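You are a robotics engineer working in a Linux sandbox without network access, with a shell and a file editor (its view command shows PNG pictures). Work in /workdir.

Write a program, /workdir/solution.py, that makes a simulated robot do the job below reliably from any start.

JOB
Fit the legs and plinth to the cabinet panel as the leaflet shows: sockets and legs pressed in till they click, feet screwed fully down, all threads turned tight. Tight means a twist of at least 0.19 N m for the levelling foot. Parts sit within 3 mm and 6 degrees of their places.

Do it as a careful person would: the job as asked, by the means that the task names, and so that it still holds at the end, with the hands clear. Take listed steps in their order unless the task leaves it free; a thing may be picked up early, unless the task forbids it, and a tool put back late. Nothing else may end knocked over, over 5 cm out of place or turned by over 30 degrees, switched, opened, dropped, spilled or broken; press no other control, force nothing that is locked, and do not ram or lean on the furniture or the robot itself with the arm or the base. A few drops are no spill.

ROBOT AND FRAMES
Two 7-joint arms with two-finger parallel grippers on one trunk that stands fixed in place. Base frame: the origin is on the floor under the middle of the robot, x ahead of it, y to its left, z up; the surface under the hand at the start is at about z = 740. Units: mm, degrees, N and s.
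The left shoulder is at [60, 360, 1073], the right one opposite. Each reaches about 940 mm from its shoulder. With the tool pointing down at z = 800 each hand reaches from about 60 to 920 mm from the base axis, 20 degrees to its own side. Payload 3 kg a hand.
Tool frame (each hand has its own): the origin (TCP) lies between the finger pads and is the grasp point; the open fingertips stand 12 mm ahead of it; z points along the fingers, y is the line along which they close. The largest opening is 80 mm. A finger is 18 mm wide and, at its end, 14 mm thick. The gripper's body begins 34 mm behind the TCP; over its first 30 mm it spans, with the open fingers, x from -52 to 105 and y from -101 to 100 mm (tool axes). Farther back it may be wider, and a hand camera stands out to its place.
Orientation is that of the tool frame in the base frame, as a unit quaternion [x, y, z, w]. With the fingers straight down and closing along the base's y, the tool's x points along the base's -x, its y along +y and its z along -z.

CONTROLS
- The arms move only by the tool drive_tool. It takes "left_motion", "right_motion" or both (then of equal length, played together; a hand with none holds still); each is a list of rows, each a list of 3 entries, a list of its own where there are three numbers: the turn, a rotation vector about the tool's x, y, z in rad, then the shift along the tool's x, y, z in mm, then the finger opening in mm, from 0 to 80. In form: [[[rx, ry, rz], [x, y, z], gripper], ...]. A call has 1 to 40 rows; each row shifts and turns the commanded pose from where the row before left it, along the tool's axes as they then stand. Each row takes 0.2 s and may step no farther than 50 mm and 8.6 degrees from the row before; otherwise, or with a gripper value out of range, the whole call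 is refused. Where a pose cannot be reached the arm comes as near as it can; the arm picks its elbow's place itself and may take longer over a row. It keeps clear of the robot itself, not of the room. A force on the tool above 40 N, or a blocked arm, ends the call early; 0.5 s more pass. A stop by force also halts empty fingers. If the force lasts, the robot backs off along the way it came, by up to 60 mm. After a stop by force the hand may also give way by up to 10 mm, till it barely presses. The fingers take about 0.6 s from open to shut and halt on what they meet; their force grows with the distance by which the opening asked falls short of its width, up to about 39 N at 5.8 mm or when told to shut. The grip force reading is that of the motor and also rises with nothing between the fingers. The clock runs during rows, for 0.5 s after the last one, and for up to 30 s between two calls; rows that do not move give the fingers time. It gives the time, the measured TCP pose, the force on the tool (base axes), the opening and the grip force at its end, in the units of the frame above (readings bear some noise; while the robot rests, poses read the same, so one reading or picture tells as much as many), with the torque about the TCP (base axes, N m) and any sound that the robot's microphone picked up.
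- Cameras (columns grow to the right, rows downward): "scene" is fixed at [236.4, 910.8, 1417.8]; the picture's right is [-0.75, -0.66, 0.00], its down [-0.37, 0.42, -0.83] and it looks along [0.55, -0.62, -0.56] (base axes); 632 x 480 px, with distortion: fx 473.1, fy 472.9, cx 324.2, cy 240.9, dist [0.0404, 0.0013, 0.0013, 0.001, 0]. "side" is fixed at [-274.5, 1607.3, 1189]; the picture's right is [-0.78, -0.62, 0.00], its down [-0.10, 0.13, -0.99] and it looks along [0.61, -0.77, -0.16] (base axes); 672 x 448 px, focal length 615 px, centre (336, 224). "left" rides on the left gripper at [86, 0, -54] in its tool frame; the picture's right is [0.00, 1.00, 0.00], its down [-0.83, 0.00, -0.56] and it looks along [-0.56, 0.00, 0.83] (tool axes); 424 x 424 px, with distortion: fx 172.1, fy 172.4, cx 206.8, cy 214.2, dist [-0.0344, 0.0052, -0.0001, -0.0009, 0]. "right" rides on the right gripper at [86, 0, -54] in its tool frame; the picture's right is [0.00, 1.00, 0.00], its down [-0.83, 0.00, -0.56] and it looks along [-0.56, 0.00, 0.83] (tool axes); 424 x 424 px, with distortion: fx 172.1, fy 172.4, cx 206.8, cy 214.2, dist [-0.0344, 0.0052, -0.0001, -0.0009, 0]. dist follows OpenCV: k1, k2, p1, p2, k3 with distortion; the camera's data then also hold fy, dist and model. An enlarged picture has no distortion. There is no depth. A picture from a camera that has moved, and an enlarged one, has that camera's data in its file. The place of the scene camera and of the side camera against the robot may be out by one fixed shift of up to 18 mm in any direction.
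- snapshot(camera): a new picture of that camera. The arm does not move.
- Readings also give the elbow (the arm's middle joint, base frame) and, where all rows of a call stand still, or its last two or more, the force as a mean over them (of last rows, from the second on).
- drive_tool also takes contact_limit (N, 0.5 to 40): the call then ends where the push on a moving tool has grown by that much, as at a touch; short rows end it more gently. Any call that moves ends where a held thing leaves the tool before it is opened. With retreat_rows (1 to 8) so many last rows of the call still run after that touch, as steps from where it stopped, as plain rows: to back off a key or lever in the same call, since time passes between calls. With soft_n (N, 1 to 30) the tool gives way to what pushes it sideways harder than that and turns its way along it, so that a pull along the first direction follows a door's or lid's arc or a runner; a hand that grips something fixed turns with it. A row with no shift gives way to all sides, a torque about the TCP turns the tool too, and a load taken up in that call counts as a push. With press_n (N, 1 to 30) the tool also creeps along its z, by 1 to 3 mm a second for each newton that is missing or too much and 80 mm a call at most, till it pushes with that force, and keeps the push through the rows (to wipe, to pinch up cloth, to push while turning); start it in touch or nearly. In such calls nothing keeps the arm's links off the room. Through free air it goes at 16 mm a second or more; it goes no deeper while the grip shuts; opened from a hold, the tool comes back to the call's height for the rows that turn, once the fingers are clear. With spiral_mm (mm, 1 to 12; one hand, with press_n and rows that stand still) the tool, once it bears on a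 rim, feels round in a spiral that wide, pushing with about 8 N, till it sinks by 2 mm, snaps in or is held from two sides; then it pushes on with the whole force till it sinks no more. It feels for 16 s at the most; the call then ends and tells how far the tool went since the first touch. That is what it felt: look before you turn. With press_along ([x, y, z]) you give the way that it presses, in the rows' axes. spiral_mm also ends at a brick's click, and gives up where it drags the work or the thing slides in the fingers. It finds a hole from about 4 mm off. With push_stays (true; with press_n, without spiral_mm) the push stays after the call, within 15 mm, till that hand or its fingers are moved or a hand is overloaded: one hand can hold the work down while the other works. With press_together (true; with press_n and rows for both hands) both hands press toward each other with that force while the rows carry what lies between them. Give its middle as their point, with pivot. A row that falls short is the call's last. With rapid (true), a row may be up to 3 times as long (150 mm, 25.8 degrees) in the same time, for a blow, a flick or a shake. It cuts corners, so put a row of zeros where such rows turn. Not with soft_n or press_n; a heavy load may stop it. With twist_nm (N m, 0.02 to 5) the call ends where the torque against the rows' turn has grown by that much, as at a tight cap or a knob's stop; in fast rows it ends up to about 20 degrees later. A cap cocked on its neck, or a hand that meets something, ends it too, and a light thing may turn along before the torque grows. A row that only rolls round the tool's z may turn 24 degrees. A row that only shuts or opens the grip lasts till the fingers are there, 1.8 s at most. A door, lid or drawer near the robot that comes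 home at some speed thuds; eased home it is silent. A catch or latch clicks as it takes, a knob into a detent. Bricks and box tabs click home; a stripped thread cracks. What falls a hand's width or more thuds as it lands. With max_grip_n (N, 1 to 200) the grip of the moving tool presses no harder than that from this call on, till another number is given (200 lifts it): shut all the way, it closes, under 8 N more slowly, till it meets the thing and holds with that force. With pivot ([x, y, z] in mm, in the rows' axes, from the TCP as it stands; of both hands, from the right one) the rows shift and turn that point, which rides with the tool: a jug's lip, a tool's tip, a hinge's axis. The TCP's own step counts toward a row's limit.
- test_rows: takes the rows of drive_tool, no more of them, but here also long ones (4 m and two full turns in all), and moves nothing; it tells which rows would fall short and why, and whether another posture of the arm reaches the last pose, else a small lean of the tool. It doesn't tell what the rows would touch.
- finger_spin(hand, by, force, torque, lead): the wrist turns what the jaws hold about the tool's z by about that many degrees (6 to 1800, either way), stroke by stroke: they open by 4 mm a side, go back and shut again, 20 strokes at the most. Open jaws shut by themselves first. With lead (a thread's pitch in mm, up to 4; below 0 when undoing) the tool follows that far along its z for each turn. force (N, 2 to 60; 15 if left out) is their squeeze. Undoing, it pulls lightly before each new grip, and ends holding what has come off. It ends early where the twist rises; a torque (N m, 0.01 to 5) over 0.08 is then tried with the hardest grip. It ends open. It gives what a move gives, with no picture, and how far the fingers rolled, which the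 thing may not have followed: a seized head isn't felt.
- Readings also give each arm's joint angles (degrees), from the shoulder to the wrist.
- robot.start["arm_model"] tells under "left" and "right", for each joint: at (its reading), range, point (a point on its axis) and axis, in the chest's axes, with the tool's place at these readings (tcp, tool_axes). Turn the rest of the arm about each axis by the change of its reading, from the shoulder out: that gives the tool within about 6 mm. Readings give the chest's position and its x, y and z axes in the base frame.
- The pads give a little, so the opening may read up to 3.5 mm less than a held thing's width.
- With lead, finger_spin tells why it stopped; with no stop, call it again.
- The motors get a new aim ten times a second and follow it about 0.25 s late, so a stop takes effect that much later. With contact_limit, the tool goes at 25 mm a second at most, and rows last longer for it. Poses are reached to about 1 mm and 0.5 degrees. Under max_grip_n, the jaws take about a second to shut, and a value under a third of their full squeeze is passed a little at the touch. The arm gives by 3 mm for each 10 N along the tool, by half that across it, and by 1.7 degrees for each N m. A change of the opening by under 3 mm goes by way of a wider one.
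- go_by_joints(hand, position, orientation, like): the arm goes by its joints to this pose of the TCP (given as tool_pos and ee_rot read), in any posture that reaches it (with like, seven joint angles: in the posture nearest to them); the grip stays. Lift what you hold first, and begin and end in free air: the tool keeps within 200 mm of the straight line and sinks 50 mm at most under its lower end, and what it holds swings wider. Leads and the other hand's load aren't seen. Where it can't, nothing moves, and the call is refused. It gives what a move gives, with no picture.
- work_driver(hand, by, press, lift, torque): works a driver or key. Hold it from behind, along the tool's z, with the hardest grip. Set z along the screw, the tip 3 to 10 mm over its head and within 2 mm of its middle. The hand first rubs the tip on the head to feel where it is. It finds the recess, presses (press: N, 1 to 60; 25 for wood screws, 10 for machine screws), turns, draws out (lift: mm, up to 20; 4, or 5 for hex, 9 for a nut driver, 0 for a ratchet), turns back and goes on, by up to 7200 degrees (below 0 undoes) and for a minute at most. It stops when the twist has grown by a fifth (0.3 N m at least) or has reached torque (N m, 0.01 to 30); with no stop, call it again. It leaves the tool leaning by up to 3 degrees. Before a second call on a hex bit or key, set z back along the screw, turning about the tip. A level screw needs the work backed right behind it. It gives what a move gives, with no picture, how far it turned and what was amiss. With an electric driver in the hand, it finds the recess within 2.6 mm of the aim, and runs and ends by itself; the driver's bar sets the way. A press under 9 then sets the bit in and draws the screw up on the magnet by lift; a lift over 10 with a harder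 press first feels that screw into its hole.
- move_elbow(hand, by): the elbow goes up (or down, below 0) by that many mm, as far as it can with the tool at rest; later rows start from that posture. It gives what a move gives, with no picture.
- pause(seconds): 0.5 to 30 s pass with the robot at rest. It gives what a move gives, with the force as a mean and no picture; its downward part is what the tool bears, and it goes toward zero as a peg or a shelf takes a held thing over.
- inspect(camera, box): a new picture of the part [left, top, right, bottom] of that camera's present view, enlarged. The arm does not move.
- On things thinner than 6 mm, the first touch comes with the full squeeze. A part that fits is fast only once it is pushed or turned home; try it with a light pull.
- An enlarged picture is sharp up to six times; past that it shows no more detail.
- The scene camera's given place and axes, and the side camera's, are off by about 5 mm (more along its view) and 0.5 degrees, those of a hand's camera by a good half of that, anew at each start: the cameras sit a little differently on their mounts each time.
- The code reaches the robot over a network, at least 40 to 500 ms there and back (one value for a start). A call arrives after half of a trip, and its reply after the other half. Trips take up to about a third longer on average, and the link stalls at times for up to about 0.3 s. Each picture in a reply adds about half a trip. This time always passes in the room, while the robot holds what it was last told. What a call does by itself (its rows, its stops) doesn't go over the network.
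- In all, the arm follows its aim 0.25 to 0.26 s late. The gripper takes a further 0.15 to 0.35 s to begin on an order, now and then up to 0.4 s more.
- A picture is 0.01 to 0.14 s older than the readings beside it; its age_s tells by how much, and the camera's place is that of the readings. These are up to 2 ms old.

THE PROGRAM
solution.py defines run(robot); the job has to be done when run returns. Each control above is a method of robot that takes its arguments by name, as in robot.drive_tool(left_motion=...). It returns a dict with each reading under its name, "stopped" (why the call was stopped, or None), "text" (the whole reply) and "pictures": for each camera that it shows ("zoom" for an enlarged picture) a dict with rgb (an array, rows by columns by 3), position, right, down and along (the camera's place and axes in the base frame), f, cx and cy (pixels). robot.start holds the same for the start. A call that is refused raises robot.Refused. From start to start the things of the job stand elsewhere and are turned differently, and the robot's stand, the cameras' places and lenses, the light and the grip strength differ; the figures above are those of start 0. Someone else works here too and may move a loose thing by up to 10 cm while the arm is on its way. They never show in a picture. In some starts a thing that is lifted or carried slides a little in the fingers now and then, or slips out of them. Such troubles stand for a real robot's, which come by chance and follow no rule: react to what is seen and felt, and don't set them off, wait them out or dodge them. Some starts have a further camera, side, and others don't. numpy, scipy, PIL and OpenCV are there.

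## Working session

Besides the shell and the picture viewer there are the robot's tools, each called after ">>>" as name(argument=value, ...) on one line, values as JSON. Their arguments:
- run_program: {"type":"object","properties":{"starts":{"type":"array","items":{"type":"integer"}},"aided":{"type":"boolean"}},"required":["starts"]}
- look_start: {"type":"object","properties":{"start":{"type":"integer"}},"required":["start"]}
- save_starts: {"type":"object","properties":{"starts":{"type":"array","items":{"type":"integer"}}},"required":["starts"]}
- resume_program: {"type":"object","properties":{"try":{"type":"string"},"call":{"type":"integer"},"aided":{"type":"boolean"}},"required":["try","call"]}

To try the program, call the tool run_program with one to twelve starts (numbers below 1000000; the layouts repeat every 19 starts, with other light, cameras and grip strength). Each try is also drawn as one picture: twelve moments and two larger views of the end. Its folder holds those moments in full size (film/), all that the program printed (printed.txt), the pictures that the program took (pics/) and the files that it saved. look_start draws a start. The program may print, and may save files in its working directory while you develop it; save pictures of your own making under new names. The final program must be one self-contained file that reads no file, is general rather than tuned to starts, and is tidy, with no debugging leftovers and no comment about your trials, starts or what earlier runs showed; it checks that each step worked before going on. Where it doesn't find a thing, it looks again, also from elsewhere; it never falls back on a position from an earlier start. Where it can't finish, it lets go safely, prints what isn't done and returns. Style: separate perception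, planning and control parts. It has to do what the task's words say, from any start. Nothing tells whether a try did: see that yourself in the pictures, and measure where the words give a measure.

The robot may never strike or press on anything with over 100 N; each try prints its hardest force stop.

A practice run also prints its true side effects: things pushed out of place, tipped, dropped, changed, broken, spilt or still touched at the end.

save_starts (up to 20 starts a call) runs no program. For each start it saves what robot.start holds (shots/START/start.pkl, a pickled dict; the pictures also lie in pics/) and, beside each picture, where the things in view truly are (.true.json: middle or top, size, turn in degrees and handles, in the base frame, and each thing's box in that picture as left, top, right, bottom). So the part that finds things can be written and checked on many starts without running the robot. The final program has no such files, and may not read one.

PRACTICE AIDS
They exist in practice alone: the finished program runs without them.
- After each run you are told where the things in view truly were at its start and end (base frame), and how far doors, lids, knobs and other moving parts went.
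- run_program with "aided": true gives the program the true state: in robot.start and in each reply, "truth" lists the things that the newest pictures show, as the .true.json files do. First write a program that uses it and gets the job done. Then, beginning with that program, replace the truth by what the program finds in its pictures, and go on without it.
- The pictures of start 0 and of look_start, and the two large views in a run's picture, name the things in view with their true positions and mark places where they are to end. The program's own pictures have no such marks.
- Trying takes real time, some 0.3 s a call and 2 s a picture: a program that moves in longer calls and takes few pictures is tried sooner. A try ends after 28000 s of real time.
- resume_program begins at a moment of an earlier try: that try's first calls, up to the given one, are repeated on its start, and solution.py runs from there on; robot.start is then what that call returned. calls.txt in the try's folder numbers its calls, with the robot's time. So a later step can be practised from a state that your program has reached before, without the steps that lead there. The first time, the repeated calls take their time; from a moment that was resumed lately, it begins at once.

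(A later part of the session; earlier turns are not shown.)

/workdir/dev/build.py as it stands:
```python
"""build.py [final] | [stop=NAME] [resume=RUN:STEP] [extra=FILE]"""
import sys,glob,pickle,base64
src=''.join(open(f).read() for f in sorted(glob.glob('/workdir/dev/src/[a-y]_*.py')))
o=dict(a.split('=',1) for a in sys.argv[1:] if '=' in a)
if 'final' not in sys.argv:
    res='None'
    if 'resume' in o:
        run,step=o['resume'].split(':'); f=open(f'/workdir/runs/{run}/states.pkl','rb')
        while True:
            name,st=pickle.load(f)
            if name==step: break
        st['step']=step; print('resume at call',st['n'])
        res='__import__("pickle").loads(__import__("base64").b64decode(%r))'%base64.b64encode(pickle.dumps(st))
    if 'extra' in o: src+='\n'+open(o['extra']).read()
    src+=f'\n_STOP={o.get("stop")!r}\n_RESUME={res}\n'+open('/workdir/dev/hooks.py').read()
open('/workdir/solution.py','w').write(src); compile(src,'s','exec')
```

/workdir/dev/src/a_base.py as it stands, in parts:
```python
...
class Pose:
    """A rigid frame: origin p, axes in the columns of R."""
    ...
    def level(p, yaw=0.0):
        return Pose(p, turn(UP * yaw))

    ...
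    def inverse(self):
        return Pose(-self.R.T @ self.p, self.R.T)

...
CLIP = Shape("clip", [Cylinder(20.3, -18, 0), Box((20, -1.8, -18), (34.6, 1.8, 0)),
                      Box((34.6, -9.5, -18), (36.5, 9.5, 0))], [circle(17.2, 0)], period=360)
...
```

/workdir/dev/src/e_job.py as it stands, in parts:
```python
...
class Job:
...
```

>>> resume_program(try="028_start124", call=743, aided=true)

```text
start 124: the program ran to its end; ended at 1852 s after 12 calls; force stops 1, the hardest at 40 N; side effects: none; picture: runs/029_start124/film.png
truly, at the start (base frame, mm): cabinet bottom panel middle [778.0, 227.0, 749.0], turned -85.0 degrees; plinth clip middle [592.0, -29.0, 749.0], turned -65.0 degrees; plinth clip middle [623.0, -126.0, 749.0], turned -97.0 degrees; cabinet plinth middle [732.0, -207.0, 816.0], turned -90.0 degrees; leg socket middle [611.0, 430.0, 767.0], turned -90.0 degrees; leg tube middle [613.0, 530.0, 806.0], turned -90.0 degrees; levelling foot middle [707.0, 19.0, 762.0], turned -78.0 degrees; leg socket middle [695.0, 430.0, 767.0], turned -90.0 degrees; leg tube middle [689.0, 530.0, 806.0], turned -90.0 degrees; levelling foot middle [720.0, -139.0, 762.0], turned -95.0 degrees; leg socket middle [779.0, 430.0, 767.0], turned -90.0 degrees; leg tube middle [765.0, 530.0, 806.0], turned -90.0 degrees; levelling foot middle [868.0, -50.0, 762.0], turned -76.0 degrees; leg socket middle [863.0, 430.0, 767.0], turned -90.0 degrees; leg tube middle [841.0, 530.0, 806.0], turned -90.0 degrees; levelling foot middle [742.0, -61.0, 762.0], turned -93.0 degrees
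truly, at the end (base frame, mm): cabinet bottom panel middle [685.0, 183.0, 749.0], turned -174.0 degrees; plinth clip middle [797.0, 125.0, 797.0], turned -83.0 degrees; plinth clip middle [630.0, -96.0, 749.0], turned 139.0 degrees; cabinet plinth middle [732.0, -207.0, 816.0], turned -90.0 degrees; leg socket middle [796.0, 133.0, 768.0], turned 6.0 degrees; leg tube middle [797.0, 133.0, 830.0], turned -84.0 degrees; levelling foot middle [798.0, 132.0, 895.0], turned 50.0 degrees; leg socket middle [781.0, 274.0, 768.0], turned -174.0 degrees; leg tube middle [781.0, 274.0, 830.0], turned -83.0 degrees; levelling foot middle [720.0, -139.0, 762.0], turned -95.0 degrees; leg socket middle [572.0, 251.0, 768.0], turned -174.0 degrees; leg tube middle [588.0, 110.0, 831.0], turned -84.0 degrees; levelling foot middle [868.0, -50.0, 762.0], turned -76.0 degrees; leg socket middle [588.0, 110.0, 768.0], turned -174.0 degrees; leg tube middle [572.0, 251.0, 830.0], turned -84.0 degrees; levelling foot middle [631.0, -66.0, 762.0], turned -93.0 degrees
the plinth: the left arm did not get through
the plinth: the left arm did not get through
the plinth: the left arm did not get through
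the plinth: the left arm did not get through
the plinth: the left arm did not get through
the plinth: the left arm did not get through
clearing the left hand: the left arm did not get through
Not done: the plinth
```

```bash
cd /workdir && grep -n "def align_clip\|def plan_pinch" dev/src/*.py && cat > dev/x_skew.py <<'E'


# fault injection: clips go onto their legs turned by some angle
_SKEW = {2: 28, 3: -60}
_lu = Job.line_up
def _line_up(self, shape, station, base, drop):
    tool = _lu(self, shape, station, base, drop)
    if shape is CLIP:
        seat = self.bench.seat(CLIP, station)
        tool = seat * Pose.level((0, 0, 0), _SKEW[station]) * seat.inverse() * tool
    return tool
Job.line_up = _line_up
E
python dev/build.py extra=dev/x_skew.py resume=027_start9:"clip 3"
```

```text
dev/src/c_plan.py:411:def plan_pinch(reach, bench, station, skew):
dev/src/e_job.py:511:    def align_clip(self, station):
resume at call 257
```

>>> resume_program(try="027_start9", call=257, aided=true)

```text
start 9: the program ran to its end; ended at 1549 s after 250 calls; force stops 0; side effects: none; picture: runs/030_start9/film.png
truly, at the start (base frame, mm): cabinet bottom panel middle [717.0, 208.0, 749.0], turned -101.0 degrees; plinth clip middle [634.0, -14.0, 749.0], turned -93.0 degrees; plinth clip middle [616.0, -117.0, 749.0], turned -91.0 degrees; cabinet plinth middle [732.0, -207.0, 816.0], turned -90.0 degrees; leg socket middle [611.0, 430.0, 767.0], turned -90.0 degrees; leg tube middle [613.0, 530.0, 806.0], turned -90.0 degrees; levelling foot middle [718.0, -20.0, 762.0], turned -92.0 degrees; leg socket middle [695.0, 430.0, 767.0], turned -90.0 degrees; leg tube middle [689.0, 530.0, 806.0], turned -90.0 degrees; levelling foot middle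 [696.0, -131.0, 762.0], turned -105.0 degrees; leg socket middle [779.0, 430.0, 767.0], turned -90.0 degrees; leg tube middle [765.0, 530.0, 806.0], turned -90.0 degrees; levelling foot middle [792.0, -14.0, 762.0], turned -84.0 degrees; leg socket middle [863.0, 430.0, 767.0], turned -90.0 degrees; leg tube middle [841.0, 530.0, 806.0], turned -90.0 degrees; levelling foot middle [887.0, -17.0, 762.0], turned -94.0 degrees
truly, at the end (base frame, mm): cabinet bottom panel middle [692.0, 197.0, 749.0], turned 178.0 degrees; plinth clip middle [795.0, 124.0, 797.0], turned -92.0 degrees; plinth clip middle [585.0, 129.0, 797.0], turned -92.0 degrees; cabinet plinth middle [688.0, 94.0, 828.0], turned -91.0 degrees; leg socket middle [585.0, 137.0, 768.0], turned -2.0 degrees; leg tube middle [796.0, 132.0, 830.0], turned -92.0 degrees; levelling foot middle [796.0, 132.0, 885.0], turned -60.0 degrees; leg socket middle [799.0, 274.0, 768.0], turned 178.0 degrees; leg tube middle [799.0, 274.0, 830.0], turned -92.0 degrees; levelling foot middle [800.0, 273.0, 886.0], turned -42.0 degrees; leg socket middle [589.0, 279.0, 768.0], turned 178.0 degrees; leg tube middle [586.0, 137.0, 830.0], turned -92.0 degrees; levelling foot middle [586.0, 137.0, 886.0], turned -50.0 degrees; leg socket middle [795.0, 132.0, 768.0], turned 178.0 degrees; leg tube middle [590.0, 279.0, 830.0], turned -91.0 degrees; levelling foot middle [590.0, 279.0, 885.0], turned -62.0 degrees
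All parts are fitted.
```

```bash
cd /workdir && sed -n '/===== the plinth/,$p' runs/030_start9/log.txt | cut -c1-175 | grep -v " l n" | head -60; grep VERD runs/030_start9/log.txt
```

```text
===== the plinth call 442 clock 1359.3 cpu 43
 444   locate clip [795.01 132.51 805.53] d[-1.77 -0.11  0.  ] yaw-63.8 dang27.8 tilt0.0 q0.45 est-true [-0.46  0.33 -0.47] yaw -0.8 truetilt 0
 446 r n20 [792.   64.4 835.3] y83 l45.0 e[ 1.4  0.9 -0.6] a0.2 F[ 0.4 -0.1 -0.8] w80.0 j[35,70,-20,75] 
 447 r n3 [793.6  78.4 821.2] y83 l45.0 e[-2.   1.4  0.5] a0.2 F[ 0.5 -0.3  1. ] w80.0 j[35,74,-20,75] 
 448 r n2 [793.6  78.4 821.2] y83 l45.0 e[-0.2 -0.2  0.5] a0.2 F[0.  0.1 0. ] w80.0 j[34,74,-20,74] 
 449 r n7 [795.7  96.  803.5] y83 l45.0 e[-0.8  0.6 -0.9] a0.4 F[ 0.1 -0.5 -0.4] w80.0 j[33,83,-20,73] 5 
 450 r n2 [795.7  96.  803.5] y83 l45.0 e[-0.7  0.4 -0.9] a0.4 F[0.1 0.1 0.1] w19.9 j[33,83,-20,73] 
 451 r n2 [795.7  96.  803.5] y83 l45.0 e[-0.7  0.4 -0.9] a0.4 F[-0.2  0.   0.1] w40.1 j[33,83,-20,73] 
 452 r n5 [792.   64.4 835.3] y83 l45.0 e[-2.  -0.3 -0.4] a0.5 F[-0.3 -0.3  0.5] w40.1 j[36,69,-23,78] 
 453 r n20 [ 690. -480. 1040.] y-0 l0.0 e[-4.3 -2.6 -5. ] a0.2 F[0.  0.3 0.1] w40.1 j[44,36,-68,35] 
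 455   locate clip [794.84 132.78 805.53] d[-1.93  0.16  0.  ] yaw-89.8 dang1.8 tilt0.0 q0.48 est-true [-0.12  0.78 -0.47] yaw 1.2 truetilt 0
 457   locate clip [584.21 138.35 805.53] d[-2.65 -0.08  0.  ] yaw-154.3 dang62.7 tilt0.0 q0.48 est-true [-1.    0.88 -0.47] yaw -0.3 truetilt 1
 459 r n21 [539.9  87.7 835.3] y38 l45.0 e[ 1.5  3.1 -1.3] a0.3 F[-0.3 -0.1  0.1] w80.2 j[91,50,-44,138] 
 460 r n3 [551.   96.5 821.2] y38 l45.0 e[0.4 0.4 0.9] a0.3 F[-0.3 -0.1  0.1] w80.2 j[89,52,-43,137] 
 461 r n7 [564.8 107.5 803.5] y38 l45.0 e[-0.5 -1.6  1. ] a0.3 F[ 0.5  0.  -0.1] w80.2 j[87,56,-42,137] 5 
 462 r n2 [564.8 107.5 803.5] y38 l45.0 e[-0.7 -1.5  1. ] a0.2 F[0.  0.  0.1] w20.0 j[87,56,-42,136] 
 463 r n2 [564.8 107.5 803.5] y38 l45.0 e[-0.7 -1.5  1. ] a0.2 F[ 0.2 -0.   0.1] w39.9 j[87,56,-42,136] 
 464 r n4 [539.9  87.7 835.3] y38 l45.0 e[-0.9 -1.5  0.1] a0.2 F[0.6 0.1 0.1] w39.9 j[91,49,-45,137] 
 465 r n21 [ 690. -480. 1040.] y0 l0.0 e[-0.7  0.4  0.2] a0.3 F[ 0.2  0.3 -0.1] w39.9 j[43,35,-66,34] 
 467   locate clip [585.24 138.02 805.53] d[-1.62 -0.41  0.  ] yaw-123.3 dang31.7 tilt0.0 q0.48 est-true [-0.15  0.33 -0.47] yaw -0.3 truetilt 1
 469 r n20 [575.2  70.6 835.3] y73 l45.0 e[ 1.3 -1.7  0.6] a0.1 F[0.  0.  0.2] w80.1 j[67,40,-31,108] 
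 470 r n4 [579.2  84.2 821.2] y73 l45.0 e[ 0.5 -1.3  0.2] a0.1 F[ 0.4  0.  -0.9] w80.1 j[66,43,-30,110] 
 471 r n7 [584.3 101.1 803.5] y73 l45.0 e[-0.8 -0.1  0.5] a0.1 F[ 0.6 -0.1  0.6] w80.1 j[66,47,-29,111] 5 
 472 r n2 [584.3 101.1 803.5] y73 l45.0 e[-0.9 -0.2  0.6] a0.1 F[-0. -0.  0.] w19.9 j[66,47,-29,111] 
 473 r n2 [584.3 101.1 803.5] y73 l45.0 e[-0.9 -0.1  0.6] a0.1 F[-0.   0.2 -0.1] w40.2 j[66,47,-29,111] 
 474 r n5 [575.2  70.6 835.3] y73 l45.0 e[0.3 0.9 0.4] a0.1 F[0.  0.4 0.2] w40.2 j[66,40,-30,108] 
 475 r n20 [ 690. -480. 1040.] y-0 l0.0 e[ 2.4  1.8 -0.2] a0.3 F[-0.5 -1.   0.6] w40.2 j[43,36,-66,34] 
 477   locate clip [584.61 138.4  805.53] d[-2.25 -0.03  0.  ] yaw-91.8 dang0.2 tilt0.0 q0.50 est-true [-0.64  0.4  -0.47] yaw 1.2 truetilt 1
   PICK right plinth [ 732. -210.  815.] final
 479 r n12 [ 731.9 -210.4  933.4] y-0 l0.0 e[ 3.  -2.  -3.5] a0.3 F[ 0.3  0.  -0.8] w50.0 j[55,49,-56,44] 
 480   locate plinth [ 740.78 -210.    885.36] d[8.88 0.44 0.  ] yaw-0.4 dang0.0 tilt0.0 q0.73 est-true [ 8.8   0.   -0.64] yaw -0.4 truetilt 0
 481 r n2 [ 731.9 -209.9  913.4] y-0 l0.0 e[ 0.5 -1.3  0. ] a0.3 F[ 0.3  0.3 -0.4] w50.0 j[55,50,-55,44] 
 482 r n3 [ 731.9 -209.9  902.4] y-0 l0.0 e[-0.7 -0.4  0.7] a0.3 F[-0.1 -0.2  0.4] w50.0 j[55,50,-54,45] 
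 483 r n7 [ 731.9 -209.9  869.4] y-0 l0.0 e[-0.6  0.9  2.3] a0.3 F[ 0.1 -1.6  0.1] w50.0 j[53,52,-52,46] 6 
 484 r n2 [ 731.9 -209.9  869.4] y-0 l0.0 e[-0.8  0.7  2.3] a0.4 F[-0.1 -0.6  0. ] w12.1 j[53,53,-52,46] 
 485 r n3 [ 731.9 -209.9  889.4] y-0 l0.0 e[-1.1  1.9  1.6] a0.2 F[ 0.2 -0.4 -3.7] w12.1 j[54,52,-54,46] 
 486   locate_held plinth [ 732.5  -208.17  904.44] d[ 1.01 -0.19 -0.22] yaw-0.6 dang0.9 tilt0.5 q0.80 est-true [ 2.08 -0.29 -0.56] yaw -0.6 truetilt 0
 487 r n21 [687.   57.6 913.9] y-2 l0.2 e[  40.7 -248.5   -9.4] a1.4 F[ 0.  -1.  -4.3] w12.2 j[56,50,-54,44] 4 row 3 (right hand): CONTACT
 488 r n3 [ 727.7 -190.9  929.5] y-0 l0.7 e[-0.1 -1.9  0.5] a0.8 F[ 0.3 -0.9 -3.5] w11.9 j[56,48,-55,42] 
 489   locate_held plinth [ 729.26 -192.68  926.23] d[  0.99   0.16 -17.43] yaw-0.6 dang0.6 tilt0.5 q0.52 est-true [-7.03 -0.17  6.21] yaw -0.6 truetilt 6
 490 r n19 [687.   57.6 913.9] y-2 l0.2 e[ 3.1 -1.5  3.3] a0.5 F[ 0.1  0.7 -3.6] w11.9 j[63,58,-49,44] 4 
   watch [704.34  55.81 906.5 ] [12.56 -0.4  -6.94] [ 0.06  1.71 -0.  ] est-true [-0.7   0.82 -0.47] yaw 0.3 truetilt 2
 493 r n5 [673.6  77.8 937.8] y-1 l2.0 e[-1.5 -0.7  1.4] a0.6 F[ 0.1  0.2 -4. ] w11.9 j[68,55,-50,42] 
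 494 r n2 [673.8  83.8 937.8] y-1 l2.0 e[-0.7 -0.2  1.5] a0.6 F[-0.4 -0.2 -2.9] w11.9 j[67,56,-50,42] 
 495 r n2 [673.9  87.8 937.8] y-1 l2.0 e[0.3 0.2 0.4] a0.5 F[-1.5 -1.  -3.5] w11.9 j[66,57,-50,42] 
   watch [688.76  87.63 928.04] [0.03 0.   0.14] [-0.   -0.05 -0.  ] est-true [-0.26  0.48 -0.96] yaw 0.0 truetilt 1
 497 r n2 [674.   93.8 935.7] y-1 l2.0 e[-0.6  0.2  0.1] a0.2 F[-0.7  0.1 -4.1] w11.9 j[66,58,-49,42] 
 498 r n20 [674.   93.8 905.7] y-1 l2.0 e[-1.  -0.   1.8] a0.1 F[-0.4  0.   1.9] w11.9 j[66,59,-48,42] 6 
   watch [687.6   93.55 897.5 ] [0.02 0.   0.12] [ 0.   -0.25  0.  ] est-true [ 0.01  0.38 -0.51] yaw -0.5 truetilt 1
 500 r n2 [674.   93.3 907.5] y-1 l2.0 e[-0.8 -0.6  0.1] a0.1 F[ 0.8 -0.4 -1.7] w11.9 j[66,59,-48,42] 
 501 r n2 [674.   93.3 907.5] y-1 l2.0 e[-0.8 -0.5  0.1] a0.2 F[ 0.2 -0.1 -0.5] w29.8 j[66,59,-48,42] 
 502 r n5 [672.3  92.9 957.5] y-1 l2.0 e[-0.1  0.  -2.4] a0.2 F[-0.4 -0.1 -0.4] w29.8 j[66,57,-50,42] 
   watch [687.18  92.63 898.2 ] [-1.4   0.03  0.67] [ 0.   -0.27  0.  ] est-true [-0.41  1.63  0.2 ] yaw -0.5 truetilt 0
 505 r n4 [ 672.3   92.9 1000. ] y-1 l2.0 e[ 1.   0.1 -0.2] a0.2 F[-0.5  0.3  0. ] w29.8 j[65,54,-50,39] 
 506 r n16 [ 690. -480. 1040.] y0 l0.0 e[-2.9 -1.1 -1.9] a0.3 F[ 0.7 -0.1 -0.1] w29.8 j[43,34,-66,33] 
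!!!!! All parts are fitted.
VERDICT socket:4 1.9 tube:4 2.0 clip:2 1.7 foot:4 2.1 cabinet_plinth:1 1.1 clip yaws [0, 0]
END call 506 clock 1548.3 cpu 78
VERDICT socket:4 1.9 tube:4 2.0 clip:2 1.7 foot:4 2.1 cabinet_plinth:1 1.1 clip yaws [0, 0]
```

```bash
cd /workdir && python dev/build.py
```

```text
(no output)
```

>>> run_program(starts=[130,131,132,133,134,135,136,137,138,139,140,141], aided=true)

```text
start 130: the program ran to its end; ended at 1665 s after 552 calls; force stops 1, the hardest at 40 N; side effects: none; picture: runs/031_start130/film.png
truly, at the start (base frame, mm): cabinet bottom panel middle [741.0, 190.0, 749.0], turned -98.0 degrees; plinth clip middle [578.0, -42.0, 749.0], turned -87.0 degrees; plinth clip middle [599.0, -135.0, 749.0], turned -77.0 degrees; cabinet plinth middle [732.0, -207.0, 816.0], turned -90.0 degrees; leg socket middle [611.0, 430.0, 767.0], turned -90.0 degrees; leg tube middle [613.0, 530.0, 806.0], turned -90.0 degrees; levelling foot middle [706.0, -34.0, 762.0], turned -66.0 degrees; leg socket middle [695.0, 430.0, 767.0], turned -90.0 degrees; leg tube middle [689.0, 530.0, 806.0], turned -90.0 degrees; levelling foot middle [706.0, -124.0, 762.0], turned -72.0 degrees; leg socket middle [779.0, 430.0, 767.0], turned -90.0 degrees; leg tube middle [765.0, 530.0, 806.0], turned -90.0 degrees; levelling foot middle [871.0, -28.0, 762.0], turned -118.0 degrees; leg socket middle [863.0, 430.0, 767.0], turned -90.0 degrees; leg tube middle [841.0, 530.0, 806.0], turned -90.0 degrees; levelling foot middle [862.0, -135.0, 762.0], turned -96.0 degrees
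truly, at the end (base frame, mm): cabinet bottom panel middle [690.0, 191.0, 749.0], turned 178.0 degrees; plinth clip middle [793.0, 118.0, 797.0], turned -92.0 degrees; plinth clip middle [583.0, 125.0, 797.0], turned -91.0 degrees; cabinet plinth middle [688.0, 90.0, 828.0], turned -92.0 degrees; leg socket middle [583.0, 133.0, 768.0], turned -2.0 degrees; leg tube middle [794.0, 126.0, 830.0], turned -95.0 degrees; levelling foot middle [794.0, 126.0, 886.0], turned -14.0 degrees; leg socket middle [798.0, 267.0, 768.0], turned 178.0 degrees; leg tube middle [798.0, 267.0, 830.0], turned -92.0 degrees; levelling foot middle [798.0, 267.0, 886.0], turned -10.0 degrees; leg socket middle [589.0, 275.0, 768.0], turned 178.0 degrees; leg tube middle [584.0, 133.0, 830.0], turned -92.0 degrees; levelling foot middle [584.0, 133.0, 886.0], turned -83.0 degrees; leg socket middle [793.0, 125.0, 768.0], turned 178.0 degrees; leg tube middle [589.0, 275.0, 830.0], turned -90.0 degrees; levelling foot middle [589.0, 275.0, 885.0], turned -62.0 degrees
socket 2: the left arm did not get through
All parts are fitted.

start 131: the program ran to its end; ended at 1781 s after 546 calls; force stops 0; side effects: none; picture: runs/031_start131/film.png
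truly, at the start (base frame, mm): cabinet bottom panel middle [762.0, 203.0, 749.0], turned -107.0 degrees; plinth clip middle [746.0, -109.0, 749.0], turned -90.0 degrees; plinth clip middle [593.0, -96.0, 749.0], turned -104.0 degrees; cabinet plinth middle [732.0, -207.0, 816.0], turned -90.0 degrees; leg socket middle [611.0, 430.0, 767.0], turned -90.0 degrees; leg tube middle [613.0, 530.0, 806.0], turned -90.0 degrees; levelling foot middle [680.0, -20.0, 762.0], turned -89.0 degrees; leg socket middle [695.0, 430.0, 767.0], turned -90.0 degrees; leg tube middle [689.0, 530.0, 806.0], turned -90.0 degrees; levelling foot middle [678.0, -142.0, 762.0], turned -96.0 degrees; leg socket middle [779.0, 430.0, 767.0], turned -90.0 degrees; leg tube middle [765.0, 530.0, 806.0], turned -90.0 degrees; levelling foot middle [833.0, -30.0, 762.0], turned -101.0 degrees; leg socket middle [863.0, 430.0, 767.0], turned -90.0 degrees; leg tube middle [841.0, 530.0, 806.0], turned -90.0 degrees; levelling foot middle [877.0, -125.0, 762.0], turned -85.0 degrees
truly, at the end (base frame, mm): cabinet bottom panel middle [697.0, 191.0, 749.0], turned 177.0 degrees; plinth clip middle [588.0, 127.0, 797.0], turned -96.0 degrees; plinth clip middle [798.0, 116.0, 797.0], turned -96.0 degrees; cabinet plinth middle [690.0, 89.0, 828.0], turned -93.0 degrees; leg socket middle [589.0, 134.0, 768.0], turned 177.0 degrees; leg tube middle [799.0, 124.0, 830.0], turned -93.0 degrees; levelling foot middle [807.0, 267.0, 886.0], turned -125.0 degrees; leg socket middle [807.0, 266.0, 768.0], turned 177.0 degrees; leg tube middle [807.0, 266.0, 830.0], turned -93.0 degrees; levelling foot middle [589.0, 134.0, 885.0], turned 14.0 degrees; leg socket middle [597.0, 276.0, 768.0],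 turned 177.0 degrees; leg tube middle [589.0, 134.0, 830.0], turned -94.0 degrees; levelling foot middle [799.0, 124.0, 885.0], turned -36.0 degrees; leg socket middle [799.0, 124.0, 768.0], turned 177.0 degrees; leg tube middle [597.0, 276.0, 830.0], turned -93.0 degrees; levelling foot middle [597.0, 276.0, 885.0], turned -37.0 degrees
All parts are fitted.

start 132: the program ran to its end; ended at 1540 s after 525 calls; force stops 0; side effects: none; picture: runs/031_start132/film.png
truly, at the start (base frame, mm): cabinet bottom panel middle [748.0, 188.0, 749.0], turned -81.0 degrees; plinth clip middle [619.0, -47.0, 749.0], turned -96.0 degrees; plinth clip middle [579.0, -147.0, 749.0], turned -98.0 degrees; cabinet plinth middle [732.0, -207.0, 816.0], turned -90.0 degrees; leg socket middle [611.0, 430.0, 767.0], turned -90.0 degrees; leg tube middle [613.0, 530.0, 806.0], turned -90.0 degrees; levelling foot middle [708.0, -34.0, 762.0], turned -72.0 degrees; leg socket middle [695.0, 430.0, 767.0], turned -90.0 degrees; leg tube middle [689.0, 530.0, 806.0], turned -90.0 degrees; levelling foot middle [690.0, -122.0, 762.0], turned -99.0 degrees; leg socket middle [779.0, 430.0, 767.0], turned -90.0 degrees; leg tube middle [765.0, 530.0, 806.0], turned -90.0 degrees; levelling foot middle [823.0, -27.0, 762.0], turned -86.0 degrees; leg socket middle [863.0, 430.0, 767.0], turned -90.0 degrees; leg tube middle [841.0, 530.0, 806.0], turned -90.0 degrees; levelling foot middle [789.0, -122.0, 762.0], turned -66.0 degrees
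truly, at the end (base frame, mm): cabinet bottom panel middle [689.0, 194.0, 749.0], turned -180.0 degrees; plinth clip middle [795.0, 126.0, 797.0], turned -87.0 degrees; plinth clip middle [586.0, 124.0, 797.0], turned -88.0 degrees; cabinet plinth middle [692.0, 92.0, 828.0], turned -89.0 degrees; leg socket middle [795.0, 133.0, 768.0], turned 0.0 degrees; leg tube middle [795.0, 133.0, 830.0], turned -90.0 degrees; levelling foot middle [795.0, 134.0, 886.0], turned -21.0 degrees; leg socket middle [794.0, 275.0, 768.0], turned -180.0 degrees; leg tube middle [794.0, 275.0, 830.0], turned -90.0 degrees; levelling foot middle [793.0, 276.0, 886.0], turned -67.0 degrees; leg socket middle [584.0, 274.0, 768.0], turned -180.0 degrees; leg tube middle [585.0, 132.0, 830.0], turned -90.0 degrees; levelling foot middle [585.0, 132.0, 885.0], turned -49.0 degrees; leg socket middle [585.0, 132.0, 768.0], turned -180.0 degrees; leg tube middle [584.0, 274.0, 830.0], turned -90.0 degrees; levelling foot middle [584.0, 274.0, 886.0], turned 1.0 degrees
clip 4: the fingers met something on their way to the clip
All parts are fitted.

start 133: the program ran to its end; ended at 1633 s after 505 calls; force stops 0; side effects: none; picture: runs/031_start133/film.png
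truly, at the start (base frame, mm): cabinet bottom panel middle [765.0, 187.0, 749.0], turned -80.0 degrees; plinth clip middle [579.0, -23.0, 749.0], turned -91.0 degrees; plinth clip middle [586.0, -149.0, 749.0], turned -93.0 degrees; cabinet plinth middle [732.0, -207.0, 816.0], turned -90.0 degrees; leg socket middle [611.0, 430.0, 767.0], turned -90.0 degrees; leg tube middle [613.0, 530.0, 806.0], turned -90.0 degrees; levelling foot middle [697.0, -37.0, 762.0], turned -77.0 degrees; leg socket middle [695.0, 430.0, 767.0], turned -90.0 degrees; leg tube middle [689.0, 530.0, 806.0], turned -90.0 degrees; levelling foot middle [711.0, -141.0, 762.0], turned -85.0 degrees; leg socket middle [779.0, 430.0, 767.0], turned -90.0 degrees; leg tube middle [765.0, 530.0, 806.0], turned -90.0 degrees; levelling foot middle [842.0, -39.0, 762.0], turned -101.0 degrees; leg socket middle [863.0, 430.0, 767.0], turned -90.0 degrees; leg tube middle [841.0, 530.0, 806.0], turned -90.0 degrees; levelling foot middle [821.0, -125.0, 762.0], turned -77.0 degrees
truly, at the end (base frame, mm): cabinet bottom panel middle [687.0, 191.0, 749.0], turned -178.0 degrees; plinth clip middle [794.0, 125.0, 797.0], turned -88.0 degrees; plinth clip middle [585.0, 118.0, 797.0], turned -89.0 degrees; cabinet plinth middle [690.0, 89.0, 828.0], turned -88.0 degrees; leg socket middle [794.0, 132.0, 768.0], turned 2.0 degrees; leg tube middle [794.0, 132.0, 830.0], turned -88.0 degrees; levelling foot middle [794.0, 132.0, 886.0], turned -38.0 degrees; leg socket middle [790.0, 274.0, 768.0], turned -178.0 degrees; leg tube middle [790.0, 274.0, 830.0], turned -89.0 degrees; levelling foot middle [789.0, 274.0, 886.0], turned 42.0 degrees; leg socket middle [580.0, 267.0, 768.0], turned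 -178.0 degrees; leg tube middle [585.0, 125.0, 830.0], turned -88.0 degrees; levelling foot middle [585.0, 125.0, 885.0], turned -61.0 degrees; leg socket middle [585.0, 125.0, 768.0], turned -178.0 degrees; leg tube middle [580.0, 267.0, 830.0], turned -87.0 degrees; levelling foot middle [580.0, 267.0, 886.0], turned -7.0 degrees
All parts are fitted.

start 134: the program ran to its end; ended at 2181 s after 702 calls; force stops 0; side effects: none; picture: runs/031_start134/film.png
truly, at the start (base frame, mm): cabinet bottom panel middle [797.0, 197.0, 749.0], turned -83.0 degrees; plinth clip middle [588.0, -37.0, 749.0], turned -70.0 degrees; plinth clip middle [590.0, -133.0, 749.0], turned -101.0 degrees; cabinet plinth middle [732.0, -207.0, 816.0], turned -90.0 degrees; leg socket middle [611.0, 430.0, 767.0], turned -90.0 degrees; leg tube middle [613.0, 530.0, 806.0], turned -90.0 degrees; levelling foot middle [594.0, 101.0, 762.0], turned -82.0 degrees; leg socket middle [695.0, 430.0, 767.0], turned -90.0 degrees; leg tube middle [689.0, 530.0, 806.0], turned -90.0 degrees; levelling foot middle [687.0, -21.0, 762.0], turned -90.0 degrees; leg socket middle [779.0, 430.0, 767.0], turned -90.0 degrees; leg tube middle [765.0, 530.0, 806.0], turned -90.0 degrees; levelling foot middle [816.0, -23.0, 762.0], turned -88.0 degrees; leg socket middle [863.0, 430.0, 767.0], turned -90.0 degrees; leg tube middle [841.0, 530.0, 806.0], turned -90.0 degrees; levelling foot middle [898.0, -105.0, 762.0], turned -127.0 degrees
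truly, at the end (base frame, mm): cabinet bottom panel middle [691.0, 196.0, 749.0], turned 178.0 degrees; plinth clip middle [793.0, 122.0, 797.0], turned -94.0 degrees; plinth clip middle [583.0, 130.0, 798.0], turned -94.0 degrees; cabinet plinth middle [686.0, 94.0, 828.0], turned -92.0 degrees; leg socket middle [590.0, 280.0, 768.0], turned -2.0 degrees; leg tube middle [795.0, 130.0, 830.0], turned -92.0 degrees; levelling foot middle [795.0, 131.0, 885.0], turned -110.0 degrees; leg socket middle [800.0, 272.0, 768.0], turned 178.0 degrees; leg tube middle [799.0, 272.0, 830.0], turned -91.0 degrees; levelling foot middle [799.0, 272.0, 886.0], turned -57.0 degrees; leg socket middle [794.0, 130.0, 768.0], turned 178.0 degrees; leg tube middle [583.0, 138.0, 830.0], turned -92.0 degrees; levelling foot middle [583.0, 138.0, 886.0], turned -55.0 degrees; leg socket middle [584.0, 138.0, 768.0], turned -2.0 degrees; leg tube middle [589.0, 280.0, 830.0], turned -90.0 degrees; levelling foot middle [589.0, 280.0, 885.0], turned -61.0 degrees
socket 4: the socket did not go in
socket 4: the socket did not go in
socket 4: the socket is not where it was expected
leg 4: the leg slipped out of the fingers
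All parts are fitted.

start 135: the program ran to its end; ended at 1530 s after 525 calls; force stops 0; side effects: none; picture: runs/031_start135/film.png
truly, at the start (base frame, mm): cabinet bottom panel middle [737.0, 215.0, 749.0], turned -97.0 degrees; plinth clip middle [587.0, -17.0, 749.0], turned -76.0 degrees; plinth clip middle [589.0, -142.0, 749.0], turned -101.0 degrees; cabinet plinth middle [732.0, -207.0, 816.0], turned -90.0 degrees; leg socket middle [611.0, 430.0, 767.0], turned -90.0 degrees; leg tube middle [613.0, 530.0, 806.0], turned -90.0 degrees; levelling foot middle [711.0, -35.0, 762.0], turned -125.0 degrees; leg socket middle [695.0, 430.0, 767.0], turned -90.0 degrees; leg tube middle [689.0, 530.0, 806.0], turned -90.0 degrees; levelling foot middle [700.0, -127.0, 762.0], turned -82.0 degrees; leg socket middle [779.0, 430.0, 767.0], turned -90.0 degrees; leg tube middle [765.0, 530.0, 806.0], turned -90.0 degrees; levelling foot middle [791.0, -39.0, 762.0], turned -89.0 degrees; leg socket middle [863.0, 430.0, 767.0], turned -90.0 degrees; leg tube middle [841.0, 530.0, 806.0], turned -90.0 degrees; levelling foot middle [872.0, -106.0, 762.0], turned -117.0 degrees
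truly, at the end (base frame, mm): cabinet bottom panel middle [693.0, 190.0, 749.0], turned 178.0 degrees; plinth clip middle [796.0, 116.0, 797.0], turned -92.0 degrees; plinth clip middle [585.0, 125.0, 797.0], turned -92.0 degrees; cabinet plinth middle [689.0, 88.0, 828.0], turned -92.0 degrees; leg socket middle [586.0, 132.0, 768.0], turned -2.0 degrees; leg tube middle [796.0, 123.0, 830.0], turned -92.0 degrees; levelling foot middle [796.0, 123.0, 885.0], turned -130.0 degrees; leg socket middle [802.0, 265.0, 768.0], turned 178.0 degrees; leg tube middle [802.0, 265.0, 830.0], turned -92.0 degrees; levelling foot middle [802.0, 265.0, 886.0], turned -20.0 degrees; leg socket middle [592.0, 274.0, 768.0], turned 178.0 degrees; leg tube middle [586.0, 132.0, 830.0], turned -91.0 degrees; levelling foot middle [586.0, 132.0, 885.0], turned -39.0 degrees; leg socket middle [796.0, 123.0, 768.0], turned 178.0 degrees; leg tube middle [592.0, 274.0, 830.0], turned -92.0 degrees; levelling foot middle [592.0, 274.0, 885.0], turned -53.0 degrees
foot 3: the foot is not where it was expected
All parts are fitted.

start 136: the program ran to its end; ended at 1822 s after 605 calls; force stops 0; side effects: none; picture: runs/031_start136/film.png
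truly, at the start (base frame, mm): cabinet bottom panel middle [760.0, 213.0, 749.0], turned -96.0 degrees; plinth clip middle [606.0, -37.0, 749.0], turned -70.0 degrees; plinth clip middle [620.0, -128.0, 749.0], turned -82.0 degrees; cabinet plinth middle [732.0, -207.0, 816.0], turned -90.0 degrees; leg socket middle [611.0, 430.0, 767.0], turned -90.0 degrees; leg tube middle [613.0, 530.0, 806.0], turned -90.0 degrees; levelling foot middle [694.0, -13.0, 762.0], turned -105.0 degrees; leg socket middle [695.0, 430.0, 767.0], turned -90.0 degrees; leg tube middle [689.0, 530.0, 806.0], turned -90.0 degrees; levelling foot middle [714.0, -95.0, 762.0], turned -85.0 degrees; leg socket middle [779.0, 430.0, 767.0], turned -90.0 degrees; leg tube middle [765.0, 530.0, 806.0], turned -90.0 degrees; levelling foot middle [779.0, -7.0, 762.0], turned -112.0 degrees; leg socket middle [863.0, 430.0, 767.0], turned -90.0 degrees; leg tube middle [841.0, 530.0, 806.0], turned -90.0 degrees; levelling foot middle [866.0, -140.0, 762.0], turned -73.0 degrees
truly, at the end (base frame, mm): cabinet bottom panel middle [693.0, 193.0, 749.0], turned 179.0 degrees; plinth clip middle [797.0, 122.0, 797.0], turned -91.0 degrees; plinth clip middle [587.0, 125.0, 797.0], turned -91.0 degrees; cabinet plinth middle [691.0, 92.0, 828.0], turned -91.0 degrees; leg socket middle [589.0, 274.0, 768.0], turned -1.0 degrees; leg tube middle [797.0, 130.0, 830.0], turned -91.0 degrees; levelling foot middle [799.0, 271.0, 886.0], turned -69.0 degrees; leg socket middle [799.0, 271.0, 768.0], turned 179.0 degrees; leg tube middle [799.0, 271.0, 830.0], turned -91.0 degrees; levelling foot middle [587.0, 133.0, 885.0], turned -2.0 degrees; leg socket middle [797.0, 129.0, 768.0], turned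 179.0 degrees; leg tube middle [587.0, 133.0, 830.0], turned -91.0 degrees; levelling foot middle [797.0, 130.0, 886.0], turned -164.0 degrees; leg socket middle [587.0, 132.0, 768.0], turned 179.0 degrees; leg tube middle [589.0, 274.0, 830.0], turned -91.0 degrees; levelling foot middle [590.0, 275.0, 885.0], turned -36.0 degrees
the first socket: the socket slipped out of the fingers
socket 4: the socket slipped out of the fingers
foot 3: the foot is not where it was expected
All parts are fitted.

start 137: the program ran to its end; ended at 1557 s after 468 calls; force stops 0; side effects: none; picture: runs/031_start137/film.png
truly, at the start (base frame, mm): cabinet bottom panel middle [738.0, 176.0, 749.0], turned -89.0 degrees; plinth clip middle [577.0, -4.0, 749.0], turned -87.0 degrees; plinth clip middle [610.0, -89.0, 749.0], turned -74.0 degrees; cabinet plinth middle [732.0, -207.0, 816.0], turned -90.0 degrees; leg socket middle [611.0, 430.0, 767.0], turned -90.0 degrees; leg tube middle [613.0, 530.0, 806.0], turned -90.0 degrees; levelling foot middle [685.0, -23.0, 762.0], turned -92.0 degrees; leg socket middle [695.0, 430.0, 767.0], turned -90.0 degrees; leg tube middle [689.0, 530.0, 806.0], turned -90.0 degrees; levelling foot middle [688.0, -98.0, 762.0], turned -79.0 degrees; leg socket middle [779.0, 430.0, 767.0], turned -90.0 degrees; leg tube middle [765.0, 530.0, 806.0], turned -90.0 degrees; levelling foot middle [770.0, -30.0, 762.0], turned -86.0 degrees; leg socket middle [863.0, 430.0, 767.0], turned -90.0 degrees; leg tube middle [841.0, 530.0, 806.0], turned -90.0 degrees; levelling foot middle [835.0, -146.0, 762.0], turned -70.0 degrees
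truly, at the end (base frame, mm): cabinet bottom panel middle [692.0, 197.0, 749.0], turned 180.0 degrees; plinth clip middle [798.0, 127.0, 797.0], turned -90.0 degrees; plinth clip middle [587.0, 128.0, 797.0], turned -90.0 degrees; cabinet plinth middle [693.0, 94.0, 828.0], turned -90.0 degrees; leg socket middle [587.0, 277.0, 768.0], turned 0.0 degrees; leg tube middle [798.0, 135.0, 830.0], turned -90.0 degrees; levelling foot middle [798.0, 135.0, 886.0], turned -39.0 degrees; leg socket middle [797.0, 277.0, 768.0], turned 180.0 degrees; leg tube middle [797.0, 277.0, 830.0], turned -90.0 degrees; levelling foot middle [797.0, 277.0, 885.0], turned -1.0 degrees; leg socket middle [797.0, 135.0, 768.0], turned 180.0 degrees; leg tube middle [587.0, 135.0, 830.0], turned -90.0 degrees; levelling foot middle [587.0, 135.0, 885.0], turned -51.0 degrees; leg socket middle [587.0, 135.0, 768.0], turned 180.0 degrees; leg tube middle [587.0, 277.0, 830.0], turned -90.0 degrees; levelling foot middle [587.0, 277.0, 886.0], turned 27.0 degrees
All parts are fitted.

start 138: the program ran to its end; ended at 1667 s after 571 calls; force stops 1, the hardest at 40 N; side effects: none; picture: runs/031_start138/film.png
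truly, at the start (base frame, mm): cabinet bottom panel middle [800.0, 189.0, 749.0], turned -96.0 degrees; plinth clip middle [585.0, -5.0, 749.0], turned -107.0 degrees; plinth clip middle [595.0, -138.0, 749.0], turned -62.0 degrees; cabinet plinth middle [732.0, -207.0, 816.0], turned -90.0 degrees; leg socket middle [611.0, 430.0, 767.0], turned -90.0 degrees; leg tube middle [613.0, 530.0, 806.0], turned -90.0 degrees; levelling foot middle [603.0, 105.0, 762.0], turned -70.0 degrees; leg socket middle [695.0, 430.0, 767.0], turned -90.0 degrees; leg tube middle [689.0, 530.0, 806.0], turned -90.0 degrees; levelling foot middle [720.0, -124.0, 762.0], turned -94.0 degrees; leg socket middle [779.0, 430.0, 767.0], turned -90.0 degrees; leg tube middle [765.0, 530.0, 806.0], turned -90.0 degrees; levelling foot middle [716.0, -26.0, 762.0], turned -95.0 degrees; leg socket middle [863.0, 430.0, 767.0], turned -90.0 degrees; leg tube middle [841.0, 530.0, 806.0], turned -90.0 degrees; levelling foot middle [904.0, -130.0, 762.0], turned -56.0 degrees
truly, at the end (base frame, mm): cabinet bottom panel middle [688.0, 196.0, 749.0], turned 179.0 degrees; plinth clip middle [793.0, 126.0, 797.0], turned -92.0 degrees; plinth clip middle [583.0, 128.0, 797.0], turned -92.0 degrees; cabinet plinth middle [686.0, 94.0, 828.0], turned -90.0 degrees; leg socket middle [584.0, 278.0, 768.0], turned -1.0 degrees; leg tube middle [793.0, 134.0, 830.0], turned -92.0 degrees; levelling foot middle [793.0, 134.0, 885.0], turned -99.0 degrees; leg socket middle [795.0, 275.0, 768.0], turned 179.0 degrees; leg tube middle [795.0, 275.0, 830.0], turned -92.0 degrees; levelling foot middle [584.0, 136.0, 886.0], turned -28.0 degrees; leg socket middle [793.0, 133.0, 768.0], turned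 179.0 degrees; leg tube middle [583.0, 136.0, 830.0], turned -90.0 degrees; levelling foot middle [795.0, 275.0, 886.0], turned -60.0 degrees; leg socket middle [583.0, 136.0, 768.0], turned 179.0 degrees; leg tube middle [584.0, 277.0, 830.0], turned -90.0 degrees; levelling foot middle [584.0, 277.0, 886.0], turned -18.0 degrees
moving the panel: the foot is not where it was expected
All parts are fitted.

start 139: the program ran to its end; ended at 1661 s after 531 calls; force stops 0; side effects: none; picture: runs/031_start139/film.png
truly, at the start (base frame, mm): cabinet bottom panel middle [805.0, 175.0, 749.0], turned -89.0 degrees; plinth clip middle [600.0, 77.0, 749.0], turned -128.0 degrees; plinth clip middle [598.0, -38.0, 749.0], turned -100.0 degrees; cabinet plinth middle [732.0, -207.0, 816.0], turned -90.0 degrees; leg socket middle [611.0, 430.0, 767.0], turned -90.0 degrees; leg tube middle [613.0, 530.0, 806.0], turned -90.0 degrees; levelling foot middle [697.0, -29.0, 762.0], turned -107.0 degrees; leg socket middle [695.0, 430.0, 767.0], turned -90.0 degrees; leg tube middle [689.0, 530.0, 806.0], turned -90.0 degrees; levelling foot middle [710.0, -126.0, 762.0], turned -91.0 degrees; leg socket middle [779.0, 430.0, 767.0], turned -90.0 degrees; leg tube middle [765.0, 530.0, 806.0], turned -90.0 degrees; levelling foot middle [780.0, -34.0, 762.0], turned -101.0 degrees; leg socket middle [863.0, 430.0, 767.0], turned -90.0 degrees; leg tube middle [841.0, 530.0, 806.0], turned -90.0 degrees; levelling foot middle [891.0, -44.0, 762.0], turned -71.0 degrees
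truly, at the end (base frame, mm): cabinet bottom panel middle [693.0, 200.0, 749.0], turned -178.0 degrees; plinth clip middle [591.0, 127.0, 797.0], turned -88.0 degrees; plinth clip middle [801.0, 135.0, 797.0], turned -88.0 degrees; cabinet plinth middle [696.0, 99.0, 828.0], turned -88.0 degrees; leg socket middle [585.0, 276.0, 768.0], turned 2.0 degrees; leg tube middle [800.0, 142.0, 830.0], turned -87.0 degrees; levelling foot middle [800.0, 142.0, 886.0], turned -67.0 degrees; leg socket middle [795.0, 284.0, 768.0], turned -178.0 degrees; leg tube middle [795.0, 284.0, 830.0], turned -88.0 degrees; levelling foot middle [795.0, 284.0, 885.0], turned -23.0 degrees; leg socket middle [800.0, 142.0, 768.0], turned -178.0 degrees; leg tube middle [591.0, 134.0, 830.0], turned -88.0 degrees; levelling foot middle [590.0, 134.0, 886.0], turned -62.0 degrees; leg socket middle [591.0, 134.0, 768.0], turned -178.0 degrees; leg tube middle [586.0, 276.0, 830.0], turned -88.0 degrees; levelling foot middle [586.0, 277.0, 886.0], turned -30.0 degrees
clip 3: the clip is not where it was expected
All parts are fitted.

start 140: the program ran to its end; ended at 1673 s after 498 calls; force stops 0; side effects: none; picture: runs/031_start140/film.png
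truly, at the start (base frame, mm): cabinet bottom panel middle [788.0, 216.0, 749.0], turned -100.0 degrees; plinth clip middle [619.0, -12.0, 749.0], turned -119.0 degrees; plinth clip middle [602.0, -142.0, 749.0], turned -104.0 degrees; cabinet plinth middle [732.0, -207.0, 816.0], turned -90.0 degrees; leg socket middle [611.0, 430.0, 767.0], turned -90.0 degrees; leg tube middle [613.0, 530.0, 806.0], turned -90.0 degrees; levelling foot middle [695.0, -40.0, 762.0], turned -90.0 degrees; leg socket middle [695.0, 430.0, 767.0], turned -90.0 degrees; leg tube middle [689.0, 530.0, 806.0], turned -90.0 degrees; levelling foot middle [680.0, -131.0, 762.0], turned -97.0 degrees; leg socket middle [779.0, 430.0, 767.0], turned -90.0 degrees; leg tube middle [765.0, 530.0, 806.0], turned -90.0 degrees; levelling foot middle [827.0, -29.0, 762.0], turned -85.0 degrees; leg socket middle [863.0, 430.0, 767.0], turned -90.0 degrees; leg tube middle [841.0, 530.0, 806.0], turned -90.0 degrees; levelling foot middle [841.0, -113.0, 762.0], turned -86.0 degrees
truly, at the end (base frame, mm): cabinet bottom panel middle [693.0, 194.0, 749.0], turned 179.0 degrees; plinth clip middle [797.0, 123.0, 797.0], turned -91.0 degrees; plinth clip middle [587.0, 127.0, 797.0], turned -91.0 degrees; cabinet plinth middle [692.0, 93.0, 828.0], turned -91.0 degrees; leg socket middle [589.0, 276.0, 768.0], turned -1.0 degrees; leg tube middle [797.0, 131.0, 830.0], turned -91.0 degrees; levelling foot middle [799.0, 273.0, 885.0], turned -55.0 degrees; leg socket middle [799.0, 273.0, 768.0], turned 179.0 degrees; leg tube middle [799.0, 273.0, 830.0], turned -91.0 degrees; levelling foot middle [797.0, 131.0, 885.0], turned -122.0 degrees; leg socket middle [797.0, 131.0, 768.0],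 turned 179.0 degrees; leg tube middle [587.0, 134.0, 830.0], turned -90.0 degrees; levelling foot middle [587.0, 134.0, 885.0], turned -49.0 degrees; leg socket middle [587.0, 134.0, 768.0], turned 179.0 degrees; leg tube middle [589.0, 276.0, 830.0], turned -91.0 degrees; levelling foot middle [589.0, 276.0, 885.0], turned -18.0 degrees
All parts are fitted.

start 141: the program ran to its end; ended at 1516 s after 504 calls; force stops 0; side effects: none; picture: runs/031_start141/film.png
truly, at the start (base frame, mm): cabinet bottom panel middle [810.0, 202.0, 749.0], turned -82.0 degrees; plinth clip middle [589.0, -8.0, 749.0], turned -90.0 degrees; plinth clip middle [575.0, -117.0, 749.0], turned -88.0 degrees; cabinet plinth middle [732.0, -207.0, 816.0], turned -90.0 degrees; leg socket middle [611.0, 430.0, 767.0], turned -90.0 degrees; leg tube middle [613.0, 530.0, 806.0], turned -90.0 degrees; levelling foot middle [611.0, 74.0, 762.0], turned -111.0 degrees; leg socket middle [695.0, 430.0, 767.0], turned -90.0 degrees; leg tube middle [689.0, 530.0, 806.0], turned -90.0 degrees; levelling foot middle [681.0, -134.0, 762.0], turned -103.0 degrees; leg socket middle [779.0, 430.0, 767.0], turned -90.0 degrees; leg tube middle [765.0, 530.0, 806.0], turned -90.0 degrees; levelling foot middle [800.0, -23.0, 762.0], turned -75.0 degrees; leg socket middle [863.0, 430.0, 767.0], turned -90.0 degrees; leg tube middle [841.0, 530.0, 806.0], turned -90.0 degrees; levelling foot middle [693.0, -38.0, 762.0], turned -87.0 degrees
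truly, at the end (base frame, mm): cabinet bottom panel middle [692.0, 197.0, 749.0], turned 180.0 degrees; plinth clip middle [797.0, 127.0, 797.0], turned -90.0 degrees; plinth clip middle [587.0, 128.0, 797.0], turned -90.0 degrees; cabinet plinth middle [692.0, 96.0, 828.0], turned -90.0 degrees; leg socket middle [587.0, 278.0, 768.0], turned 0.0 degrees; leg tube middle [797.0, 135.0, 830.0], turned -90.0 degrees; levelling foot middle [797.0, 135.0, 885.0], turned -141.0 degrees; leg socket middle [797.0, 277.0, 768.0], turned 180.0 degrees; leg tube middle [797.0, 277.0, 830.0], turned -89.0 degrees; levelling foot middle [587.0, 136.0, 885.0], turned -39.0 degrees; leg socket middle [797.0, 135.0, 768.0], turned 180.0 degrees; leg tube middle [587.0, 136.0, 830.0], turned -91.0 degrees; levelling foot middle [587.0, 277.0, 886.0], turned -41.0 degrees; leg socket middle [587.0, 136.0, 768.0], turned 180.0 degrees; leg tube middle [587.0, 277.0, 830.0], turned -91.0 degrees; levelling foot middle [797.0, 276.0, 885.0], turned -39.0 degrees
All parts are fitted.
```

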